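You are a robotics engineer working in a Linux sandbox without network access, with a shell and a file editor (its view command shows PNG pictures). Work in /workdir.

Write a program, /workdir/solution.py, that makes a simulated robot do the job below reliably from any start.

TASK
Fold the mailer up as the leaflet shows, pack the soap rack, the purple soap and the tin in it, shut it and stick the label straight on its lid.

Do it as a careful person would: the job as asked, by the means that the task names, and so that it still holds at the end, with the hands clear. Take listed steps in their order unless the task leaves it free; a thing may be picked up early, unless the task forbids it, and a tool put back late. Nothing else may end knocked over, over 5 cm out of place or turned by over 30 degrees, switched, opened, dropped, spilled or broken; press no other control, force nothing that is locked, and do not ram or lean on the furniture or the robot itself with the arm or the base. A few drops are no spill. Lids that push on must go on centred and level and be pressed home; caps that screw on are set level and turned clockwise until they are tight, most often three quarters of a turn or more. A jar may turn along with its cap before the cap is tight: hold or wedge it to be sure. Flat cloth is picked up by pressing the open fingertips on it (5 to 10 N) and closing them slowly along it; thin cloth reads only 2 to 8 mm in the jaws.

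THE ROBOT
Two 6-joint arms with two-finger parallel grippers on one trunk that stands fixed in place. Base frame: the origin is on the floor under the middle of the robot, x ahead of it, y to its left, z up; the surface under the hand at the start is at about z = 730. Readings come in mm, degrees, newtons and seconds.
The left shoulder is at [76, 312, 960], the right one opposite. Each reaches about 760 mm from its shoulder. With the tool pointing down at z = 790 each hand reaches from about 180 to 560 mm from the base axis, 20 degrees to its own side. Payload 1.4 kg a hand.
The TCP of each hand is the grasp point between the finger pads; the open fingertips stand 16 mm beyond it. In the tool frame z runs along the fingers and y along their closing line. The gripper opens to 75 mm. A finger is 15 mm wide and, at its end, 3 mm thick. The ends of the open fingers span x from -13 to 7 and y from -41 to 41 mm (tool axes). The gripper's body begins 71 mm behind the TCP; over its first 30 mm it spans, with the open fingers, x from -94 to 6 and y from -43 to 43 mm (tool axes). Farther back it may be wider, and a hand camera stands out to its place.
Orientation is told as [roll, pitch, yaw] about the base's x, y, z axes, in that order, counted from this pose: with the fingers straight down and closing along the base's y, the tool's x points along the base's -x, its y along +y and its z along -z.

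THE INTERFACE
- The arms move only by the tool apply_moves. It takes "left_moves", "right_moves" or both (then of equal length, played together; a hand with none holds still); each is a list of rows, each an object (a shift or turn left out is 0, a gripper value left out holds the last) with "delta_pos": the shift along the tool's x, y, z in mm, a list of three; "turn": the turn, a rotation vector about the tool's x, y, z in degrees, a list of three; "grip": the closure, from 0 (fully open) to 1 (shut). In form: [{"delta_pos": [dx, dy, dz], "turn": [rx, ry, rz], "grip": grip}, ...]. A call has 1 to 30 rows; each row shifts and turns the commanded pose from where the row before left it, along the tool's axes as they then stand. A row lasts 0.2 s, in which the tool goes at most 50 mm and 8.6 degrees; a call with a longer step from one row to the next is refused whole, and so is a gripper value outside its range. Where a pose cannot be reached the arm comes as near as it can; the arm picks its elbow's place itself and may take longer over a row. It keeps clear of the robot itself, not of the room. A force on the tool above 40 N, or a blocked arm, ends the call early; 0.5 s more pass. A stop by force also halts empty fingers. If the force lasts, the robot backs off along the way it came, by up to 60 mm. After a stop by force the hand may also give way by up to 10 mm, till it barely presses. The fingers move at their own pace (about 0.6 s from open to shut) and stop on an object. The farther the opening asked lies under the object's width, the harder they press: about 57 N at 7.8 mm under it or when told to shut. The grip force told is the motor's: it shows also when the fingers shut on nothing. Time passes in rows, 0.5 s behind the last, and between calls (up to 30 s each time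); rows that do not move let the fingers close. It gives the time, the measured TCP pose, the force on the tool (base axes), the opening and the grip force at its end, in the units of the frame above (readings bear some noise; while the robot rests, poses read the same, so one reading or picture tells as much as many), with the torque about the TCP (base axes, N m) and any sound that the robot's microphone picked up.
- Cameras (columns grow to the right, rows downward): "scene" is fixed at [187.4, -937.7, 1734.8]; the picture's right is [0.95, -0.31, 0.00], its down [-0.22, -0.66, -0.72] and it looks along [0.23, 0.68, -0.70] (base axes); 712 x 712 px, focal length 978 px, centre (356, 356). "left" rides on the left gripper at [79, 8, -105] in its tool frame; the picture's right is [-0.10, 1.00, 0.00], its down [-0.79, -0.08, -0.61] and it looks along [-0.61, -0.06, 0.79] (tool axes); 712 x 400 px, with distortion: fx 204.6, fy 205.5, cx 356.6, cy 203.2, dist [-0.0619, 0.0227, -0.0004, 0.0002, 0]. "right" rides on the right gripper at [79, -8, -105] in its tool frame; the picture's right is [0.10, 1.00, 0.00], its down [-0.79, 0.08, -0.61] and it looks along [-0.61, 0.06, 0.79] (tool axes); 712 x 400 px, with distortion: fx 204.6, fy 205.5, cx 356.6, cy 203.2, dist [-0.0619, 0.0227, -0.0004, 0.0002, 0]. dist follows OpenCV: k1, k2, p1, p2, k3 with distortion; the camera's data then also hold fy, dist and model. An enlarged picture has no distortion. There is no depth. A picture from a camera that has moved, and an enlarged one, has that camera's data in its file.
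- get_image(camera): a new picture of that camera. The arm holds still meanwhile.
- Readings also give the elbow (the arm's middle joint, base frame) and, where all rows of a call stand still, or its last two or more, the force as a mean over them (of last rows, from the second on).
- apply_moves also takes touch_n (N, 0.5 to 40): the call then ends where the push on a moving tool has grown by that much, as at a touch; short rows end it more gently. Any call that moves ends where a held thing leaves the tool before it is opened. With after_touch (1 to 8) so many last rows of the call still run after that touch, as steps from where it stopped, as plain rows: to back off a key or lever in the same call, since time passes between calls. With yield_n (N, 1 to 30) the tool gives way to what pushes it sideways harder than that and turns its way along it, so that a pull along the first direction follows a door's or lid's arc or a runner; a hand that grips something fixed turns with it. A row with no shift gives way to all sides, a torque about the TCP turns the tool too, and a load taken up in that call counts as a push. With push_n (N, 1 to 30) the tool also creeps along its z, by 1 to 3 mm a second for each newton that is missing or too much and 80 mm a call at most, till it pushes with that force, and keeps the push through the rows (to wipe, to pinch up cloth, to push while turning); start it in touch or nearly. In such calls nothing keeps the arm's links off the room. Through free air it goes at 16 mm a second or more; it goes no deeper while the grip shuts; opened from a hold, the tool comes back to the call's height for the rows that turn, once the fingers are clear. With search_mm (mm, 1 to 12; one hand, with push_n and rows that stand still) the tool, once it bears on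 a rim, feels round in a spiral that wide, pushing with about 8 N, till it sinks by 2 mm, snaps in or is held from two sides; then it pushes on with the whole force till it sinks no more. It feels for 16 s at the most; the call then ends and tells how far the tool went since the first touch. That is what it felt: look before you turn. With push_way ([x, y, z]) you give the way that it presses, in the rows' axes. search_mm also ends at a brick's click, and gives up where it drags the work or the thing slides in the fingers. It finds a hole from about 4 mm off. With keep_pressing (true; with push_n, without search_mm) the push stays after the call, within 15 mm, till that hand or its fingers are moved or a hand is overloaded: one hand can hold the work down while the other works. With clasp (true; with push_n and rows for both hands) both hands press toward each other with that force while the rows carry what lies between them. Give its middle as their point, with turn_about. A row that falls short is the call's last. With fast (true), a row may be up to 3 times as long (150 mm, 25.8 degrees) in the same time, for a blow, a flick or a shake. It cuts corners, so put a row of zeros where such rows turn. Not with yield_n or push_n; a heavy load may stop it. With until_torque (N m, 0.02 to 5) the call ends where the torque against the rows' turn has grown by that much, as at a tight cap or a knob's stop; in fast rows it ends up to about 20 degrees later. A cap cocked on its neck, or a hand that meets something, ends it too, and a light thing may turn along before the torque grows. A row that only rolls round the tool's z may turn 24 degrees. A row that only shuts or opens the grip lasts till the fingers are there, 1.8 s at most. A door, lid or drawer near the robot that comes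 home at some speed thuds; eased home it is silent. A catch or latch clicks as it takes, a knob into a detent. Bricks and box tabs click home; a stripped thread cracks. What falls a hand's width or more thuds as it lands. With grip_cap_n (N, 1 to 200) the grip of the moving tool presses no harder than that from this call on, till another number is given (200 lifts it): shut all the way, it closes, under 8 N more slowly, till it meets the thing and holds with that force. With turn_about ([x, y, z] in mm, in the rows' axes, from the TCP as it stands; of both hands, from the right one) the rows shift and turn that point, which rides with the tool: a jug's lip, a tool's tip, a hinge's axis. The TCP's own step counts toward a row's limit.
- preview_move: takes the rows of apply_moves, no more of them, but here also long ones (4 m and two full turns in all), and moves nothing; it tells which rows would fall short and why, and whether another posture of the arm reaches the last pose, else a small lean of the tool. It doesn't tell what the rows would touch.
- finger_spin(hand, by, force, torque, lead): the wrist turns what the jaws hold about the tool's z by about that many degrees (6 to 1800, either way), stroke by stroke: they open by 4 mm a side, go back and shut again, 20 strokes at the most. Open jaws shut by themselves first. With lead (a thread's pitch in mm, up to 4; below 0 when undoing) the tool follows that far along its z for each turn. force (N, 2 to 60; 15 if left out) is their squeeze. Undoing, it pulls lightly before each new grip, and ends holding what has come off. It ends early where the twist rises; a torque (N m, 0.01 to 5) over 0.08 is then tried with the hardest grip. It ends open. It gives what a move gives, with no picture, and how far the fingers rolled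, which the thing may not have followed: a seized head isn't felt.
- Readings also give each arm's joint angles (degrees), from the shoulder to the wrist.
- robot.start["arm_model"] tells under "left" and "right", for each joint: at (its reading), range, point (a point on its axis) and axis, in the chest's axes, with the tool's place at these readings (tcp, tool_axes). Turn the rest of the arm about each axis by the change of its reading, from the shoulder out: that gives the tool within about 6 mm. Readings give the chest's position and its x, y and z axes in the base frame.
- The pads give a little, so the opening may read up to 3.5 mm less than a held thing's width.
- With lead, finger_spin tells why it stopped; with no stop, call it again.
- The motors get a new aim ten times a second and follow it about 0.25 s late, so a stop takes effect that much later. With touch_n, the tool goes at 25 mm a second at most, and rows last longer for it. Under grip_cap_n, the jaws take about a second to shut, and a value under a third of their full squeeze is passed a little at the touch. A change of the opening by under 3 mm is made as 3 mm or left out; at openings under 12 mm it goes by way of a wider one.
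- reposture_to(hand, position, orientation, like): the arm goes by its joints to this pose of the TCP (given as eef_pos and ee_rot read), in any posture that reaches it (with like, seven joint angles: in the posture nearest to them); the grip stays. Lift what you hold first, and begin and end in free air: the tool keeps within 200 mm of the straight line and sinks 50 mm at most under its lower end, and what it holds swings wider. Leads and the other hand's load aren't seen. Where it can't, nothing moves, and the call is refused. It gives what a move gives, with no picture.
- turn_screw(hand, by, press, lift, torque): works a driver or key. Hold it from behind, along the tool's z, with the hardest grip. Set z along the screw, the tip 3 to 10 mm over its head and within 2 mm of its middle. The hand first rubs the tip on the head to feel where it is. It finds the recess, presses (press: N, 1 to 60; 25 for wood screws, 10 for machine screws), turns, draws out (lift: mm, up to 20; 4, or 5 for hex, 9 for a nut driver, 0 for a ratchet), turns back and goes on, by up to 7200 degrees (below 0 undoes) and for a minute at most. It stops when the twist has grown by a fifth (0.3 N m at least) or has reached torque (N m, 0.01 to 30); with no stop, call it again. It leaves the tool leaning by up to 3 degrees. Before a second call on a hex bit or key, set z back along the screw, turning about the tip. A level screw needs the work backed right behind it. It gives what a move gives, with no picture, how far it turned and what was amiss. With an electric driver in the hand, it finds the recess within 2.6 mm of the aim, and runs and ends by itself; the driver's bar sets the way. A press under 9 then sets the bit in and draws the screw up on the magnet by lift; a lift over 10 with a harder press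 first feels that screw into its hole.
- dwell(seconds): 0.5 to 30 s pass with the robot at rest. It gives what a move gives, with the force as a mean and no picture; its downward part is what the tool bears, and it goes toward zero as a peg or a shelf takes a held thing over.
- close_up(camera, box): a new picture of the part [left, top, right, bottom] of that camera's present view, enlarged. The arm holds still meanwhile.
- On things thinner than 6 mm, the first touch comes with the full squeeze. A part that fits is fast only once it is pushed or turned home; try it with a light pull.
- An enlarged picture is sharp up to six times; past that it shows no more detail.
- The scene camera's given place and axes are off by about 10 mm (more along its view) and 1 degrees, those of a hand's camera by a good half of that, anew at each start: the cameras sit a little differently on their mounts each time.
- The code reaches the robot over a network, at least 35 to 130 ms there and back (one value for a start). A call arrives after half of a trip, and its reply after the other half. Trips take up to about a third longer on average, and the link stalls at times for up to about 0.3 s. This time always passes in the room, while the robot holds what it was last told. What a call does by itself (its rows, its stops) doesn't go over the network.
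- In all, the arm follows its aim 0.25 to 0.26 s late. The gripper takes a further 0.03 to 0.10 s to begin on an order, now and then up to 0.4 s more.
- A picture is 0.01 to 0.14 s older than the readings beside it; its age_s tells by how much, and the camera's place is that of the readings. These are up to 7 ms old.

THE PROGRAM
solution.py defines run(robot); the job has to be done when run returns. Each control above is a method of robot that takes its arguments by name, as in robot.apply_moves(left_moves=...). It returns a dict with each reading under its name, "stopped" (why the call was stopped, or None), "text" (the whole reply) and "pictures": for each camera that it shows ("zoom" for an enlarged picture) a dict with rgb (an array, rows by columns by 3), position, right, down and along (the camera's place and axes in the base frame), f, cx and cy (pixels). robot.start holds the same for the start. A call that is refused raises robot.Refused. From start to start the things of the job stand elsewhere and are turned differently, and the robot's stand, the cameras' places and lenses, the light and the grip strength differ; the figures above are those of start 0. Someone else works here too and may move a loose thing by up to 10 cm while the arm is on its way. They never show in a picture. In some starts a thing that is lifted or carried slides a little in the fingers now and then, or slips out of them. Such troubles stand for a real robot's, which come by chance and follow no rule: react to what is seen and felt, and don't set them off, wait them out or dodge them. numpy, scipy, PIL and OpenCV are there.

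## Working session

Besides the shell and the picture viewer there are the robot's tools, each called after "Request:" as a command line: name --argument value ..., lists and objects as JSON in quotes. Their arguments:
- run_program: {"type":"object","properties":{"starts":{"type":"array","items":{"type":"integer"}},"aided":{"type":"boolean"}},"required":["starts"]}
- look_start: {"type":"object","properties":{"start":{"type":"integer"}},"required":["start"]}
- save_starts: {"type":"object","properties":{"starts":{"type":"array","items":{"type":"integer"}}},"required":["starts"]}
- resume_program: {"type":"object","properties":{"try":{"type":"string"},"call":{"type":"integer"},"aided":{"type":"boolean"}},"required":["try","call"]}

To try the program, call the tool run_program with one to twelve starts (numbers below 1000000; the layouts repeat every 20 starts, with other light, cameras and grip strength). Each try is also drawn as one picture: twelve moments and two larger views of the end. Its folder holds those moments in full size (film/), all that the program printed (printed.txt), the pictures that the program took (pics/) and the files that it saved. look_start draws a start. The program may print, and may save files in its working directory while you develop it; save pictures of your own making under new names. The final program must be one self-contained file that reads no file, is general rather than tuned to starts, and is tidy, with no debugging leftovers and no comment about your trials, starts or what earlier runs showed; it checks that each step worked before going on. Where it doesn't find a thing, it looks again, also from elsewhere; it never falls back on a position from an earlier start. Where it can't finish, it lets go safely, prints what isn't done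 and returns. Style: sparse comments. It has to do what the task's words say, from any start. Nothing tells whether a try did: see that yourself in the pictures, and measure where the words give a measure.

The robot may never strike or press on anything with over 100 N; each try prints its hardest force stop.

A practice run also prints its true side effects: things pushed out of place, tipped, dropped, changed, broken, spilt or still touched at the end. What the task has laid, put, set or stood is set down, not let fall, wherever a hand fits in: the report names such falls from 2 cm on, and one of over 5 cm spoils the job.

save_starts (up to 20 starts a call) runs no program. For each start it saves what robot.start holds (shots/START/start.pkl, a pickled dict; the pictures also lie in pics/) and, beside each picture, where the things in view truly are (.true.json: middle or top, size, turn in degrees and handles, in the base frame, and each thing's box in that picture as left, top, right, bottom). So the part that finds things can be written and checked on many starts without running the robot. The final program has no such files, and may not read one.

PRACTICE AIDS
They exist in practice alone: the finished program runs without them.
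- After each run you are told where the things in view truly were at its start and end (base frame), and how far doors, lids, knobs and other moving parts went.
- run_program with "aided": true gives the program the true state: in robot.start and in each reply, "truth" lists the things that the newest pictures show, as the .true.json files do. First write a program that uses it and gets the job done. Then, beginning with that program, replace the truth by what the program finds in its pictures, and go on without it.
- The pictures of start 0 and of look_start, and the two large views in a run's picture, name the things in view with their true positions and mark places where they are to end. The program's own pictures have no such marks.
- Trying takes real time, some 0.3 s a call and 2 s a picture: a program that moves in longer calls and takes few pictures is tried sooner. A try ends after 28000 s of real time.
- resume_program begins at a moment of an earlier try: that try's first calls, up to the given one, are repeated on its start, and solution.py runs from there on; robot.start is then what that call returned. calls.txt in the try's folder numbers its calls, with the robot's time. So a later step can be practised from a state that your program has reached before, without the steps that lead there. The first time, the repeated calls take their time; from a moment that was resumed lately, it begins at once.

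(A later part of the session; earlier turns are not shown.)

```bash
cd /workdir && wc -l dev/*.py && cat mk.sh
```

```text
   31 dev/base.py
   38 dev/box.py
   32 dev/col.py
   43 dev/com.py
   21 dev/e1.py
   22 dev/e10.py
   11 dev/e11.py
   19 dev/e12.py
   10 dev/e13.py
   29 dev/e14.py
   36 dev/e15.py
   18 dev/e16.py
   27 dev/e17.py
   25 dev/e18.py
   25 dev/e19.py
   24 dev/e2.py
   13 dev/e20.py
   14 dev/e21.py
   22 dev/e22.py
   16 dev/e23.py
   24 dev/e24.py
   14 dev/e25.py
   15 dev/e26.py
   18 dev/e27.py
   20 dev/e28.py
   11 dev/e29.py
   30 dev/e3.py
   15 dev/e30.py
    3 dev/e31.py
   11 dev/e32.py
    4 dev/e33.py
    3 dev/e34.py
    6 dev/e35.py
    5 dev/e36.py
   35 dev/e4.py
   37 dev/e5.py
   23 dev/e6.py
   26 dev/e7.py
   13 dev/e8.py
   14 dev/e9.py
   88 dev/eng.py
   26 dev/geo.py
   31 dev/kin.py
   54 dev/ld.py
    5 dev/mont.py
   33 dev/opt2.py
   14 dev/rect.py
  169 dev/seq.py
   20 dev/t.py
   11 dev/t2.py
   47 dev/vis0.py
 1301 total
#!/bin/bash
cd /workdir/dev; cat base.py kin.py vis0.py eng.py box.py com.py seq.py $1.py > ../solution.py
```

```bash
cd /workdir && cat dev/base.py dev/kin.py dev/eng.py
```

```text
import numpy as np, cv2, json, pickle, time
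from scipy.spatial.transform import Rotation as Rot
R0=np.diag([-1.,1,-1])
def rv(v): return Rot.from_rotvec(np.asarray(v,float),degrees=True).as_matrix()
def logr(R): return Rot.from_matrix(R).as_rotvec(degrees=True)
def Rof(rpy): return Rot.from_euler('xyz',rpy,degrees=True).as_matrix()@R0
def rpy(R): return Rot.from_matrix(R@R0).as_euler('xyz',degrees=True)
class Bot:
    def __init__(s,robot):
        s.r=robot; s.last=robot.start
        s.cmd={h:s.read(h) for h in('left','right')}
    def read(s,h): return np.array(s.last[h+'_eef_pos'],float),Rof(s.last[h+'_ee_rot'])
    def rows(s,h,way,step=40,turn=8):
        p,R=s.cmd[h]; out=[]
        for w in way:
            p1,R1=np.array(w[0],float),w[1]
            v=logr(R.T@R1); n=max(1,int(np.ceil(max(np.linalg.norm(p1-p)/step,np.linalg.norm(v)/turn))))
            d=(p1-p)/n
            for i in range(n):
                row={'delta_pos':(R.T@d).tolist(),'turn':(v/n).tolist()}
                if len(w)>2: row['grip']=w[2]
                out.append(row); p=p+d; R=R@rv(v/n)
        s.cmd[h]=(p,R); return out
    def go(s,h,way,step=40,turn=8,**k):
        rows=s.rows(h,way,step,turn)
        for i in range(0,len(rows),30):
            s.last=s.r.apply_moves(**{h+'_moves':rows[i:i+30]},**k)
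            if s.last['stopped']: print('STOP',s.last['stopped']); break
        p,R=s.read(h); pc,Rc=s.cmd[h]
        print(h,'cmd',pc.round(1),'off',(p-pc).round(1),logr(R@Rc.T).round(1),'F',s.last[h+'_ft_force'],'q',s.last[h+'_joint angles'])
        return s.last
SIDE={'left':1,'right':-1}
LIM=np.array([[-148,173],[-88,118],[2,175],[-88,88],[2,178],[-118,118]],float)
FORE,KINK=np.hypot(245,60),np.degrees(np.arctan2(60,245))
W45,W5T,TOFF=74.1,166.2,44.0
def fk(h,q,frames=False):
    s=SIDE[h]; R=rv([0,0,-s*q[0]]); p=np.array([60.,300*s,960]); F=[(p,R[:,2]*-s)]
    p=p+R@[20,0,0]; F.append((p,R[:,1])); R=R@rv([0,q[1],0])
    p=p+R@[0,0,264]; F.append((p,R[:,1])); R=R@rv([0,q[2],0])
    p=p+R@[-60,0,245]; F.append((p,R[:,1])); R=R@rv([0,q[3],0])
    p=p+R@[0,0,W45]; F.append((p,-s*R[:,0])); R=R@rv([-s*(q[4]-90),0,0])
    F.append((p,-s*R[:,2])); R=R@rv([0,0,-s*q[5]])
    p=p+R@[TOFF,0,W5T]
    return (p,R,F) if frames else (p,R)
def ik(h,p,R):
    s=SIDE[h]; w=p-R@[TOFF,0,W5T]-[60,300*s,960]
    psi=np.degrees(np.arctan2(w[1],w[0])); M=rv([0,0,-psi])@R; z=M[:,2]
    b=np.degrees(np.arctan2(z[0],z[2]))%360; a5=np.degrees(np.arcsin(np.clip(-z[1],-1,1)))
    N=(rv([0,b,0])@rv([a5,0,0])).T@M; a6=np.degrees(np.arctan2(N[1,0],N[0,0]))
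    r=np.hypot(w[0],w[1])-20-W45*np.sin(np.radians(b)); u=w[2]-W45*np.cos(np.radians(b)); d=np.hypot(r,u)
    c=(d*d-264**2-FORE**2)/(2*264*FORE); e=np.arccos(np.clip(c,-1,1))
    q2=np.degrees(np.arctan2(r,u)-np.arctan2(FORE*np.sin(e),264+FORE*np.cos(e))); q3=np.degrees(e)+KINK
    q=np.array([-s*psi,q2,q3,b-q2-q3,90-s*a5,-s*a6])
    margin=min((q-LIM[:,0]).min(),(LIM[:,1]-q).min(),264+FORE-d)
    return q,margin
def grav(h,q):
    p,R,F=fk(h,q,True); o=[f[0] for f in F]
    M=[(1,1.24,(o[1]+o[2])/2),(2,.85,(o[2]+o[3])/2),(3,.46,o[3]*.3+o[4]*.7),(4,.35,o[4]+R[:,2]*20),(5,.55,p+R@[-40,0,-95])]
    return np.array([sum(np.cross(c-o[j],[0,0,-9.81*m])@F[j][1] for k,m,c in M if k>=j)/1000 for j in range(6)])
def jac(h,q):
    p,R,F=fk(h,q,True)
    return np.array([np.r_[np.cross(a,p-o)/1000,a] for o,a in F]).T
STIFF=np.array([80,80,80,10,10,10.])
class Arm:
    def __init__(s,h,st):
        s.h=h; s.off=np.zeros(6); s.sag=np.array([0,.06,.12,.6,.4,0]); s.dir=np.zeros(6); s.grip=0.
        s.update(st); s.sync()
    def update(s,st):
        s.read=(np.array(st[s.h+'_eef_pos'],float),Rof(st[s.h+'_ee_rot'])); s.q=ik(s.h,*s.read)[0]
        s.width=st[s.h+'_width']; s.force=np.array(st[s.h+'_ft_force'])
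    @property
    def pose(s): return fk(s.h,s.q+s.off+s.sag*grav(s.h,s.q))
    def motor(s,p,R):
        q,m=ik(s.h,p,R); return q-s.off-s.sag*grav(s.h,q),m
    def rows(s,path):
        prev=s.aim; out=[]; warned=False
        for p,R,grip,F in path:
            q,m=s.motor(p,R); g=grav(s.h,q); J=jac(s.h,q)
            q=q+np.degrees((J[:3].T@F+J[3:].T@np.cross(R[:,2]*.016,F))/STIFF)+s.bias
            s.dir=np.clip(s.dir+(q-prev)/.06,-1,1); prev=q
            qc=q+s.dir*np.array([.25,.155*abs(g[1]),.95,.95,.75,.77])-np.array([0,.013,.1,0,.7,0])*g
            qc=np.clip(qc,LIM[:,0]+.3,LIM[:,1]-.3); qc[2]=max(qc[2],KINK+5)
            if m<0 and not warned: warned=True; print('UNREACH',s.h,p.round(),q.round(),round(m,1))
            if m<-12: raise SystemExit('out of reach %s %s'%(p.round(),q.round()))
            pc,Rc=fk(s.h,qc); p0,R0_=s.cmd; d=R0_.T@(pc-p0); v=logr(R0_.T@Rc)
            k=min(1,49/max(np.linalg.norm(d),1e-9),8.5/max(np.linalg.norm(v),1e-9)); d*=k; v*=k
            out.append({'delta_pos':d.tolist(),'turn':v.tolist(),'grip':float(grip)}); s.cmd=(p0+R0_@d,R0_@rv(v))
            s.goal=(p,R); s.grip=grip; s.push=F
        s.aim=prev
        return out
    def path(s,way,step=25,turn=6,joints=False):
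        p,R=s.goal; g=s.grip; F=s.push; out=[]
        for w in way:
            p1,R1=np.array(w[0],float),w[1]; g=w[2] if len(w)>2 else g; F1=np.array(w[3],float) if len(w)>3 else np.zeros(3)
            v=logr(R.T@R1); n=max(1,int(np.ceil(max(np.linalg.norm(p1-p)/step,np.linalg.norm(v)/turn,np.linalg.norm(F1-F)/4)-1e-6)))
            if joints:
                q0,q1=ik(s.h,p,R)[0],ik(s.h,p1,R1)[0]; T=[fk(s.h,q0+(q1-q0)*i/20) for i in range(21)]
                n=1+int(20*max(max(np.linalg.norm(b[0]-a[0])/step,np.linalg.norm(logr(a[1].T@b[1]))/turn) for a,b in zip(T,T[1:])))
                out+=[(*fk(s.h,q0+(q1-q0)*i/n),g,F1) for i in range(1,n+1)]
            else: out+=[(p+(p1-p)*i/n,R@rv(v*i/n),g,F+(F1-F)*i/n) for i in range(1,n+1)]
            p,R,F=p1,R1,F1
        return out
    def sync(s):
        s.cmd=s.read; s.goal=s.pose; s.aim=s.q.copy(); s.bias=np.zeros(6); s.push=np.zeros(3); s.dir=np.zeros(6)
    def error(s):
        (p,R),(pg,Rg)=s.pose,s.goal
        return max(np.linalg.norm(p-pg),np.linalg.norm(logr(R@Rg.T)))
    def correct(s,gain=.8):
        cap=np.array([4,4,3,12,12,8.]); s.bias=np.clip(s.bias+gain*(s.motor(*s.goal)[0]-s.q),-cap,cap)
class Rig:
    def __init__(s,robot):
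        s.r=robot; s.last=robot.start; s.arm={h:Arm(h,robot.start) for h in SIDE}; s.log=[]; s.bad=False
    def play(s,P,opts):
        s.last=s.r.apply_moves(**{h+'_moves':s.arm[h].rows(p) for h,p in P.items()},**opts)
        for a in s.arm.values(): a.update(s.last)
        why=s.last['stopped']
        for l in s.last['text'].split('\n'):
            if 'click' in l or 'sound' in l or 'thud' in l or 'heard' in l: print('SOUND %.0f'%s.last['clock'],l[:100])
        if why:
            print('STOP',why[:60])
            for a in s.arm.values(): a.cmd=a.read
        return why
    def go(s,step=25,turn=6,hold=1,opts={},servo=(),chunk=30,settle=0,tol=1.5,joints=False,gain=.8,**ways):
        for h in ways:
            if h not in servo: s.arm[h].bias=np.zeros(6)
        P={h:s.arm[h].path(w,step,turn,joints) for h,w in ways.items()}; n=max(map(len,P.values()))+hold
        P={h:p+[p[-1]]*(n-len(p)) for h,p in P.items()}; i=0; stops=0
        while i<n+settle:
            part={h:p[i:i+chunk] or p[-1:] for h,p in P.items()}; why=s.play(part,opts)
            if why:
                stops+=1
                if 'held' not in why or stops>3:
                    for a in s.arm.values(): a.sync()
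                    return False
                for h,a in s.arm.items(): P.setdefault(h,[(*a.goal,a.grip,a.push)]*n)
                if i<n: i+=int(np.argmin(sum(np.array([np.linalg.norm(w[0]-s.arm[h].pose[0]) for w in p]) for h,p in part.items())))
                continue
            i=min(i+chunk,n) if i<n else i+1
            if i>=n and all(s.arm[h].error()<tol for h in servo): break
            for h in servo: s.arm[h].correct(gain)
        return True
    def say(s,tag='',hs=SIDE):
        t=''
        for h in hs:
            a=s.arm[h]; t+=' %s err%s F%s'%(h[0],(a.pose[0]-a.goal[0]).round(0).astype(int).tolist(),a.force.round().astype(int).tolist())
        T=s.last.get('truth',[]); ab=lambda n:''.join(w[0] for w in n.split()[1:]).upper()
        m=[x for x in T if x['name']=='mailer']
        print('%.0f'%s.last['clock'],tag,t.replace(', ',','),*([m[0]['centre'],m[0]['yaw']+90,m[0]['tilt']] if m else []),' '.join('%s%.0f'%(ab(x['name']),x['now']) for x in T if 'now' in x and abs(x['now'])>.6),s.last.get('sound',''))
def tool(yaw=0,lean=0,toward=0):
    a=np.radians(toward); return rv(np.array([np.sin(a),-np.cos(a),0])*lean)@rv([0,0,yaw])@R0
```

```bash
cd /workdir && cat dev/box.py dev/com.py dev/vis0.py
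```

```text
def _panels():
    sym=lambda h:[*h,*[(x,-y) for x,y in h[::-1]]]
    P={'base':(None,None,None,sym([(-45.5,83.2),(45.5,83.2)])),
       'FW':('base',(-45.5,0),(0,1),sym([(-114.3,80),(-45.5,80)])),
       'BW':('base',(45.5,0),(0,-1),sym([(45.5,80),(114.5,80)])),
       'L':('BW',(114.5,0),(0,-1),sym([(114.5,72),(202.5,72)])),
       'TF':('L',(202.5,0),(0,-1),sym([(202.5,67.3),(244,67.3),(252,65.6),(259,61),(264,54),(265.7,45.3)]))}
    ear=[(49.3,80),(49.3,116.5),(53.5,120.8),(97,120.8),(112,95),(112.6,80)]
    for n,s in (('L',1),('R',-1)):
        for k,par,y,poly in (('FE','FW',80,[(-x,y) for x,y in ear]),('BE','BW',80,ear),
            ('OW','base',83.2,[(-47,83.2),(-47,152.3),(47,152.3),(47,83.2)]),
            ('WT',n+'OW',152.3,[(-42.8,152.3),(-42.8,159),(42.8,159),(42.8,152.3)]),
            ('IW',n+'WT',159,[(-42.8,159),(-40,225),(-10,225),(-8,228.5),(8,228.5),(10,225),(40,225),(42.8,159)]),
            ('LW','L',72,[(117.7,72),(119,84),(122.3,93),(127,102),(138.6,116.5),(154.5,131.3),(175,131.3),(195.5,72)])):
            P[n+k]=(par,(0,s*y),(s,0),[(a,s*b) for a,b in poly])
    return P
PANELS=_panels()
def frames(ang,R=np.eye(3),p=np.zeros(3)):
    F={}
    for n,(par,o,ax,_) in PANELS.items():
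        if par is None: F[n]=(R,p+R[:,2]*1.4); continue
        Rp,pp=F[par]; M=rv(np.array([*ax,0.])*ang.get(n,0)); o=np.array([*o,0.])
        F[n]=(Rp@M,pp+Rp@(o-M@o))
    return F
def at(F,n,x,y,z=0): return F[n][1]+F[n][0]@np.array([x,y,z],float)
FSEC=np.array([(15.5,-4,2.2),(5,-14.5,4.5),(-12,-31,8),(-22,-41,12),(-31,-50,15.5),(-44,-70,21.5),(-51,-95,25),(-66,-95,27)])[::-1]
FINGER=np.array([(x,s*np.interp(z,FSEC[:,0],FSEC[:,2]),z-16) for z in np.arange(15.5,-66,-1.5) for s in (-1,1)
    for x in np.linspace(np.interp(z,FSEC[:,0],FSEC[:,1]),7.5,6)])
def against(F,n,x,y,R,side=-1,also=()):
    """Fingertip point at which the closed fingers just touch face `side` of panel n, tip over (x, y)."""
    Rn=F[n][0]; Q=FINGER@R.T@Rn+[x,y,0]; ins=np.zeros(len(Q),bool)
    for k in (n,*also):
        poly=np.array(PANELS[k][3],'f4'); ins|=[cv2.pointPolygonTest(poly,(float(a),float(b)),False)>=0 for a,b in Q[:,:2]]
    return at(F,n,x,y,side*(1.4+max(0,(-side*Q[ins,2]).max(initial=0))))
def pinch(F,n,x,y,head,flip=1):
    """TCP pose that holds panel n by its faces at (x, y), the fingers pointing along `head` in the flat blank."""
    z=np.array([np.cos(np.radians(head)),np.sin(np.radians(head)),0]); v=np.array([0,0,flip*1.])
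    return at(F,n,x,y),F[n][0]@np.c_[np.cross(v,z),v,z]
def setup(robot):
    g=Rig(robot); L,Rr=g.arm['left'],g.arm['right']
    L.off=np.array([-0.28,-0.5,0.08,-0.31,-0.18,0.04]); Rr.off=np.array([0.55,-1.09,0.51,-1.26,1.86,0.91])
    for a in (L,Rr):
        a.grip=round(1-a.width/75,2)
        if robot.start['clock']>1:
            c=a.read; g.last=robot.reposture_to(hand=a.h,position=a.read[0].tolist(),orientation=rpy(a.read[1]).tolist()); a.update(g.last); a.sync(); a.cmd=c
        else: a.sync()
    def B(x,y,z):
        m=g.last['truth'][0]; return np.array([*m['centre'][:2],730])+rv([0,0,m['yaw']+90])@[x,y,z]
    return g,L,Rr,B
def tip(P,R,F=(0,0,0),gr=1): return (np.asarray(P,float)-R[:,2]*16,R,gr,F)
def drag(g,B,x):
    T=tool(0,8,0); a,b=B(62,185,0),B(62,-185,0)
    g.go(left=[tip(a+[0,0,80],T),tip(a+[0,0,15],T)],right=[tip(b+[0,0,80],T),tip(b+[0,0,15],T)])
    g.go(step=4,left=[tip(a,T)],right=[tip(b,T)])
    a[0]=b[0]=x+45
    g.go(step=10,left=[tip(a,T)],right=[tip(b,T)]); g.say('drag')
    g.go(left=[tip(a+[5,0,50],T)],right=[tip(b+[5,0,50],T)])
def ang(g,n): return ([x['now'] for x in g.last['truth'] if x['name']=='mailer '+n]+[np.nan])[0]
def pose(g):
    m=g.last['truth'][0]; return rv([0,0,m['yaw']+90]),np.array([*m['centre'][:2],730.])
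def up(z): return np.array([0,0,z],float)
NAMES={'front wall':'FW','back wall':'BW','lid':'L','tuck flap':'TF'}
NAMES.update({a+' '+b:A+B_ for a,A in (('left','L'),('right','R')) for b,B_ in (('front ear','FE'),('back ear','BE'),('outer wall','OW'),('wall top','WT'),('inner wall','IW'),('lid wing','LW'))})
ANG={"L":-27}
def true(g):
    T={x['name']:x for x in g.last['truth']}; X=np.zeros(3); Y=np.zeros(3)
    for n,x in T.items():
        if 'now' in x: ANG[NAMES.get(n[7:],n)]=x['now']
    for n,v,k in (('front wall',Y,1),('back wall',Y,-1),('left outer wall',X,1),('right outer wall',X,-1)):
        if 'mailer '+n in T: v+=k*np.array(T['mailer '+n]['axis'])
    m=T['mailer']; R=rv([0,0,m['yaw']+90])
    if m['tilt']>1 and X.any() and Y.any():
        X/=np.linalg.norm(X); Y/=np.linalg.norm(Y); u,_,v=np.linalg.svd(np.c_[X,Y,np.cross(X,Y)]); R=u@v
    return dict(ANG),R,np.array(m['centre'])-R[:,2]*1.2
def local(F,n,a):
    p,R=a.pose; return ((p-F[n][1])@F[n][0]).round(1),(F[n][0].T@R[:,2]).round(2)

def wall_pose(Ry,O,s,Y,z,w,lam,mu,X=0,F=(0,0,0)):
    """inner fingertip at (Y,z), jaws w apart"""
    R=Ry@rv([0,-mu,0])@tool(0,lam,-90*s); P=O+Ry@[X,s*Y,z]+R[:,1]*s*w/2
    return tip(P,R,F,gr=1-w/75)
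from scipy.optimize import least_squares
from scipy.ndimage import map_coordinates
HALF=[(-114.3,10.5),(-114.3,80),(-112.6,80),(-112,95),(-97,120.8),(-53.5,120.8),(-49.3,116.5),(-49.3,80),(-47,84),(-47,151.8),(-42.8,151.8),(-40,225),(-10,225),(-8,228.5),(8,228.5),(10,225),(40,225),(42.8,151.8),(47,151.8),(47,84),(49.3,80),(49.3,116.5),(53.5,120.8),(97,120.8),(112,95),(112.6,80),(114.5,80),(114.5,72),(117.7,72),(119,84),(122.3,93),(127,102),(138.6,116.5),(154.5,131.3),(175,131.3),(195.5,72),(203,72),(203,67.3),(244,67.3),(252,65.6),(259,61),(264,54),(265.7,45.3)]
OUT=np.array(HALF+[(x,-y) for x,y in HALF[::-1]],float)
def outline(step=5):
    P=[];N=[]
    for a,b in zip(OUT,np.roll(OUT,-1,0)):
        L=np.linalg.norm(b-a)
        if L<7.5 or (abs(a[0]+114.3)<.1 and a[1]*b[1]<0): continue
        t=(b-a)/L; n=max(1,int((L-4)/step))
        for s in (np.arange(n)+.5)/n*(L-4)+2:
            p=a+t*s
            if 46<abs(p[0])<50 and abs(p[1])<124: continue
            P.append(p); N.append([-t[1],t[0]])
    return np.array(P),np.array(N)
class Cam:
    def __init__(s,c):
        s.c=c; s.p=np.array(c['position'],float); M=np.array([c['right'],c['down'],c['along']],float).T
        u,_,v=np.linalg.svd(M); s.R=u@v; s.rgb=c['rgb']
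    def proj(s,W,p=None,R=None):
        c=s.c; d=(W-(s.p if p is None else p))@(s.R if R is None else R); z=np.maximum(d[...,2],1e-3); x=d[...,0]/z; y=d[...,1]/z
        if 'dist' in c:
            k1,k2,p1,p2,k3=c['dist']; r=x*x+y*y; g=1+r*(k1+r*(k2+r*k3))
            x,y=x*g+2*p1*x*y+p2*(r+2*x*x),y*g+p1*(r+2*y*y)+2*p2*x*y
        return np.stack([c['cx']+c['f']*x-.5,c['cy']+c.get('fy',c['f'])*y-.5],-1)
def tan(rgb):
    f=cv2.GaussianBlur(rgb.astype('f4'),(0,0),.7)
    return np.log((f[...,0]+8)/(f[...,2]+8)),f.mean(2)
def edges(cam,F,uv,nrm,rng):
    t,g=F; s=np.arange(-rng-2,rng+2.01,.5); S=uv[:,None]+nrm[:,None]*s[None,:,None]
    v=map_coordinates(t,[S[...,1],S[...,0]],order=1,cval=np.nan); lum=map_coordinates(g,[S[...,1],S[...,0]],order=1,cval=0)
    d=np.nan_to_num(v[:,:-4]-v[:,4:]); sc=s[2:-2]
    i=np.argmax((d*(1-.3*np.abs(sc)/rng))[:,1:-1],1)+1; k=np.arange(len(uv))
    a,b,c=d[k,i-1],d[k,i],d[k,i+1]; off=sc[i]+.25*np.clip((a-c)/np.minimum(a-2*b+c,-1e-6),-2,2)
    ok=(b>.08)&(lum[k,np.minimum(i+8,len(s)-1)]>.35*lum[k,np.maximum(i-4,0)])
    return off,ok
def fitcam(cam,P,zs=(30,16,8,4,3,2)):
    X,N=outline(); c,s=np.cos(P[2]),np.sin(P[2]); M=np.array([[c,s,0],[-s,c,0]])
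    W=X@M+[P[0],P[1],732.7]; NW=N@M; F=tan(cam.rgb); x=np.zeros(6)
    pose=lambda x:(cam.p+x[:3],rv(x[3:])@cam.R)
    for rng in zs:
        p,R=pose(x); W[:,2]=np.where(((p-W)*NW).sum(1)>0,730.3,732.7)
        uv=cam.proj(W,p,R); T=cam.proj(W+np.cross(NW,[0,0,1]),p,R)-uv; n=np.c_[T[:,1],-T[:,0]]; n/=np.linalg.norm(n,axis=1)[:,None]
        n*=np.sign(((cam.proj(W+NW,p,R)-uv)*n).sum(1))[:,None]
        off,ok=edges(cam,F,uv,n,rng); tg=uv+n*off[:,None]
        r=least_squares(lambda x:np.r_[((cam.proj(W[ok],*pose(x))-tg[ok])*n[ok]).sum(1),x[:3]/10,x[3:]/3],x,loss='cauchy',f_scale=rng/5); x=r.x
    return pose(x),r.fun[:-6],cam.proj(W,*pose(x)),ok
```

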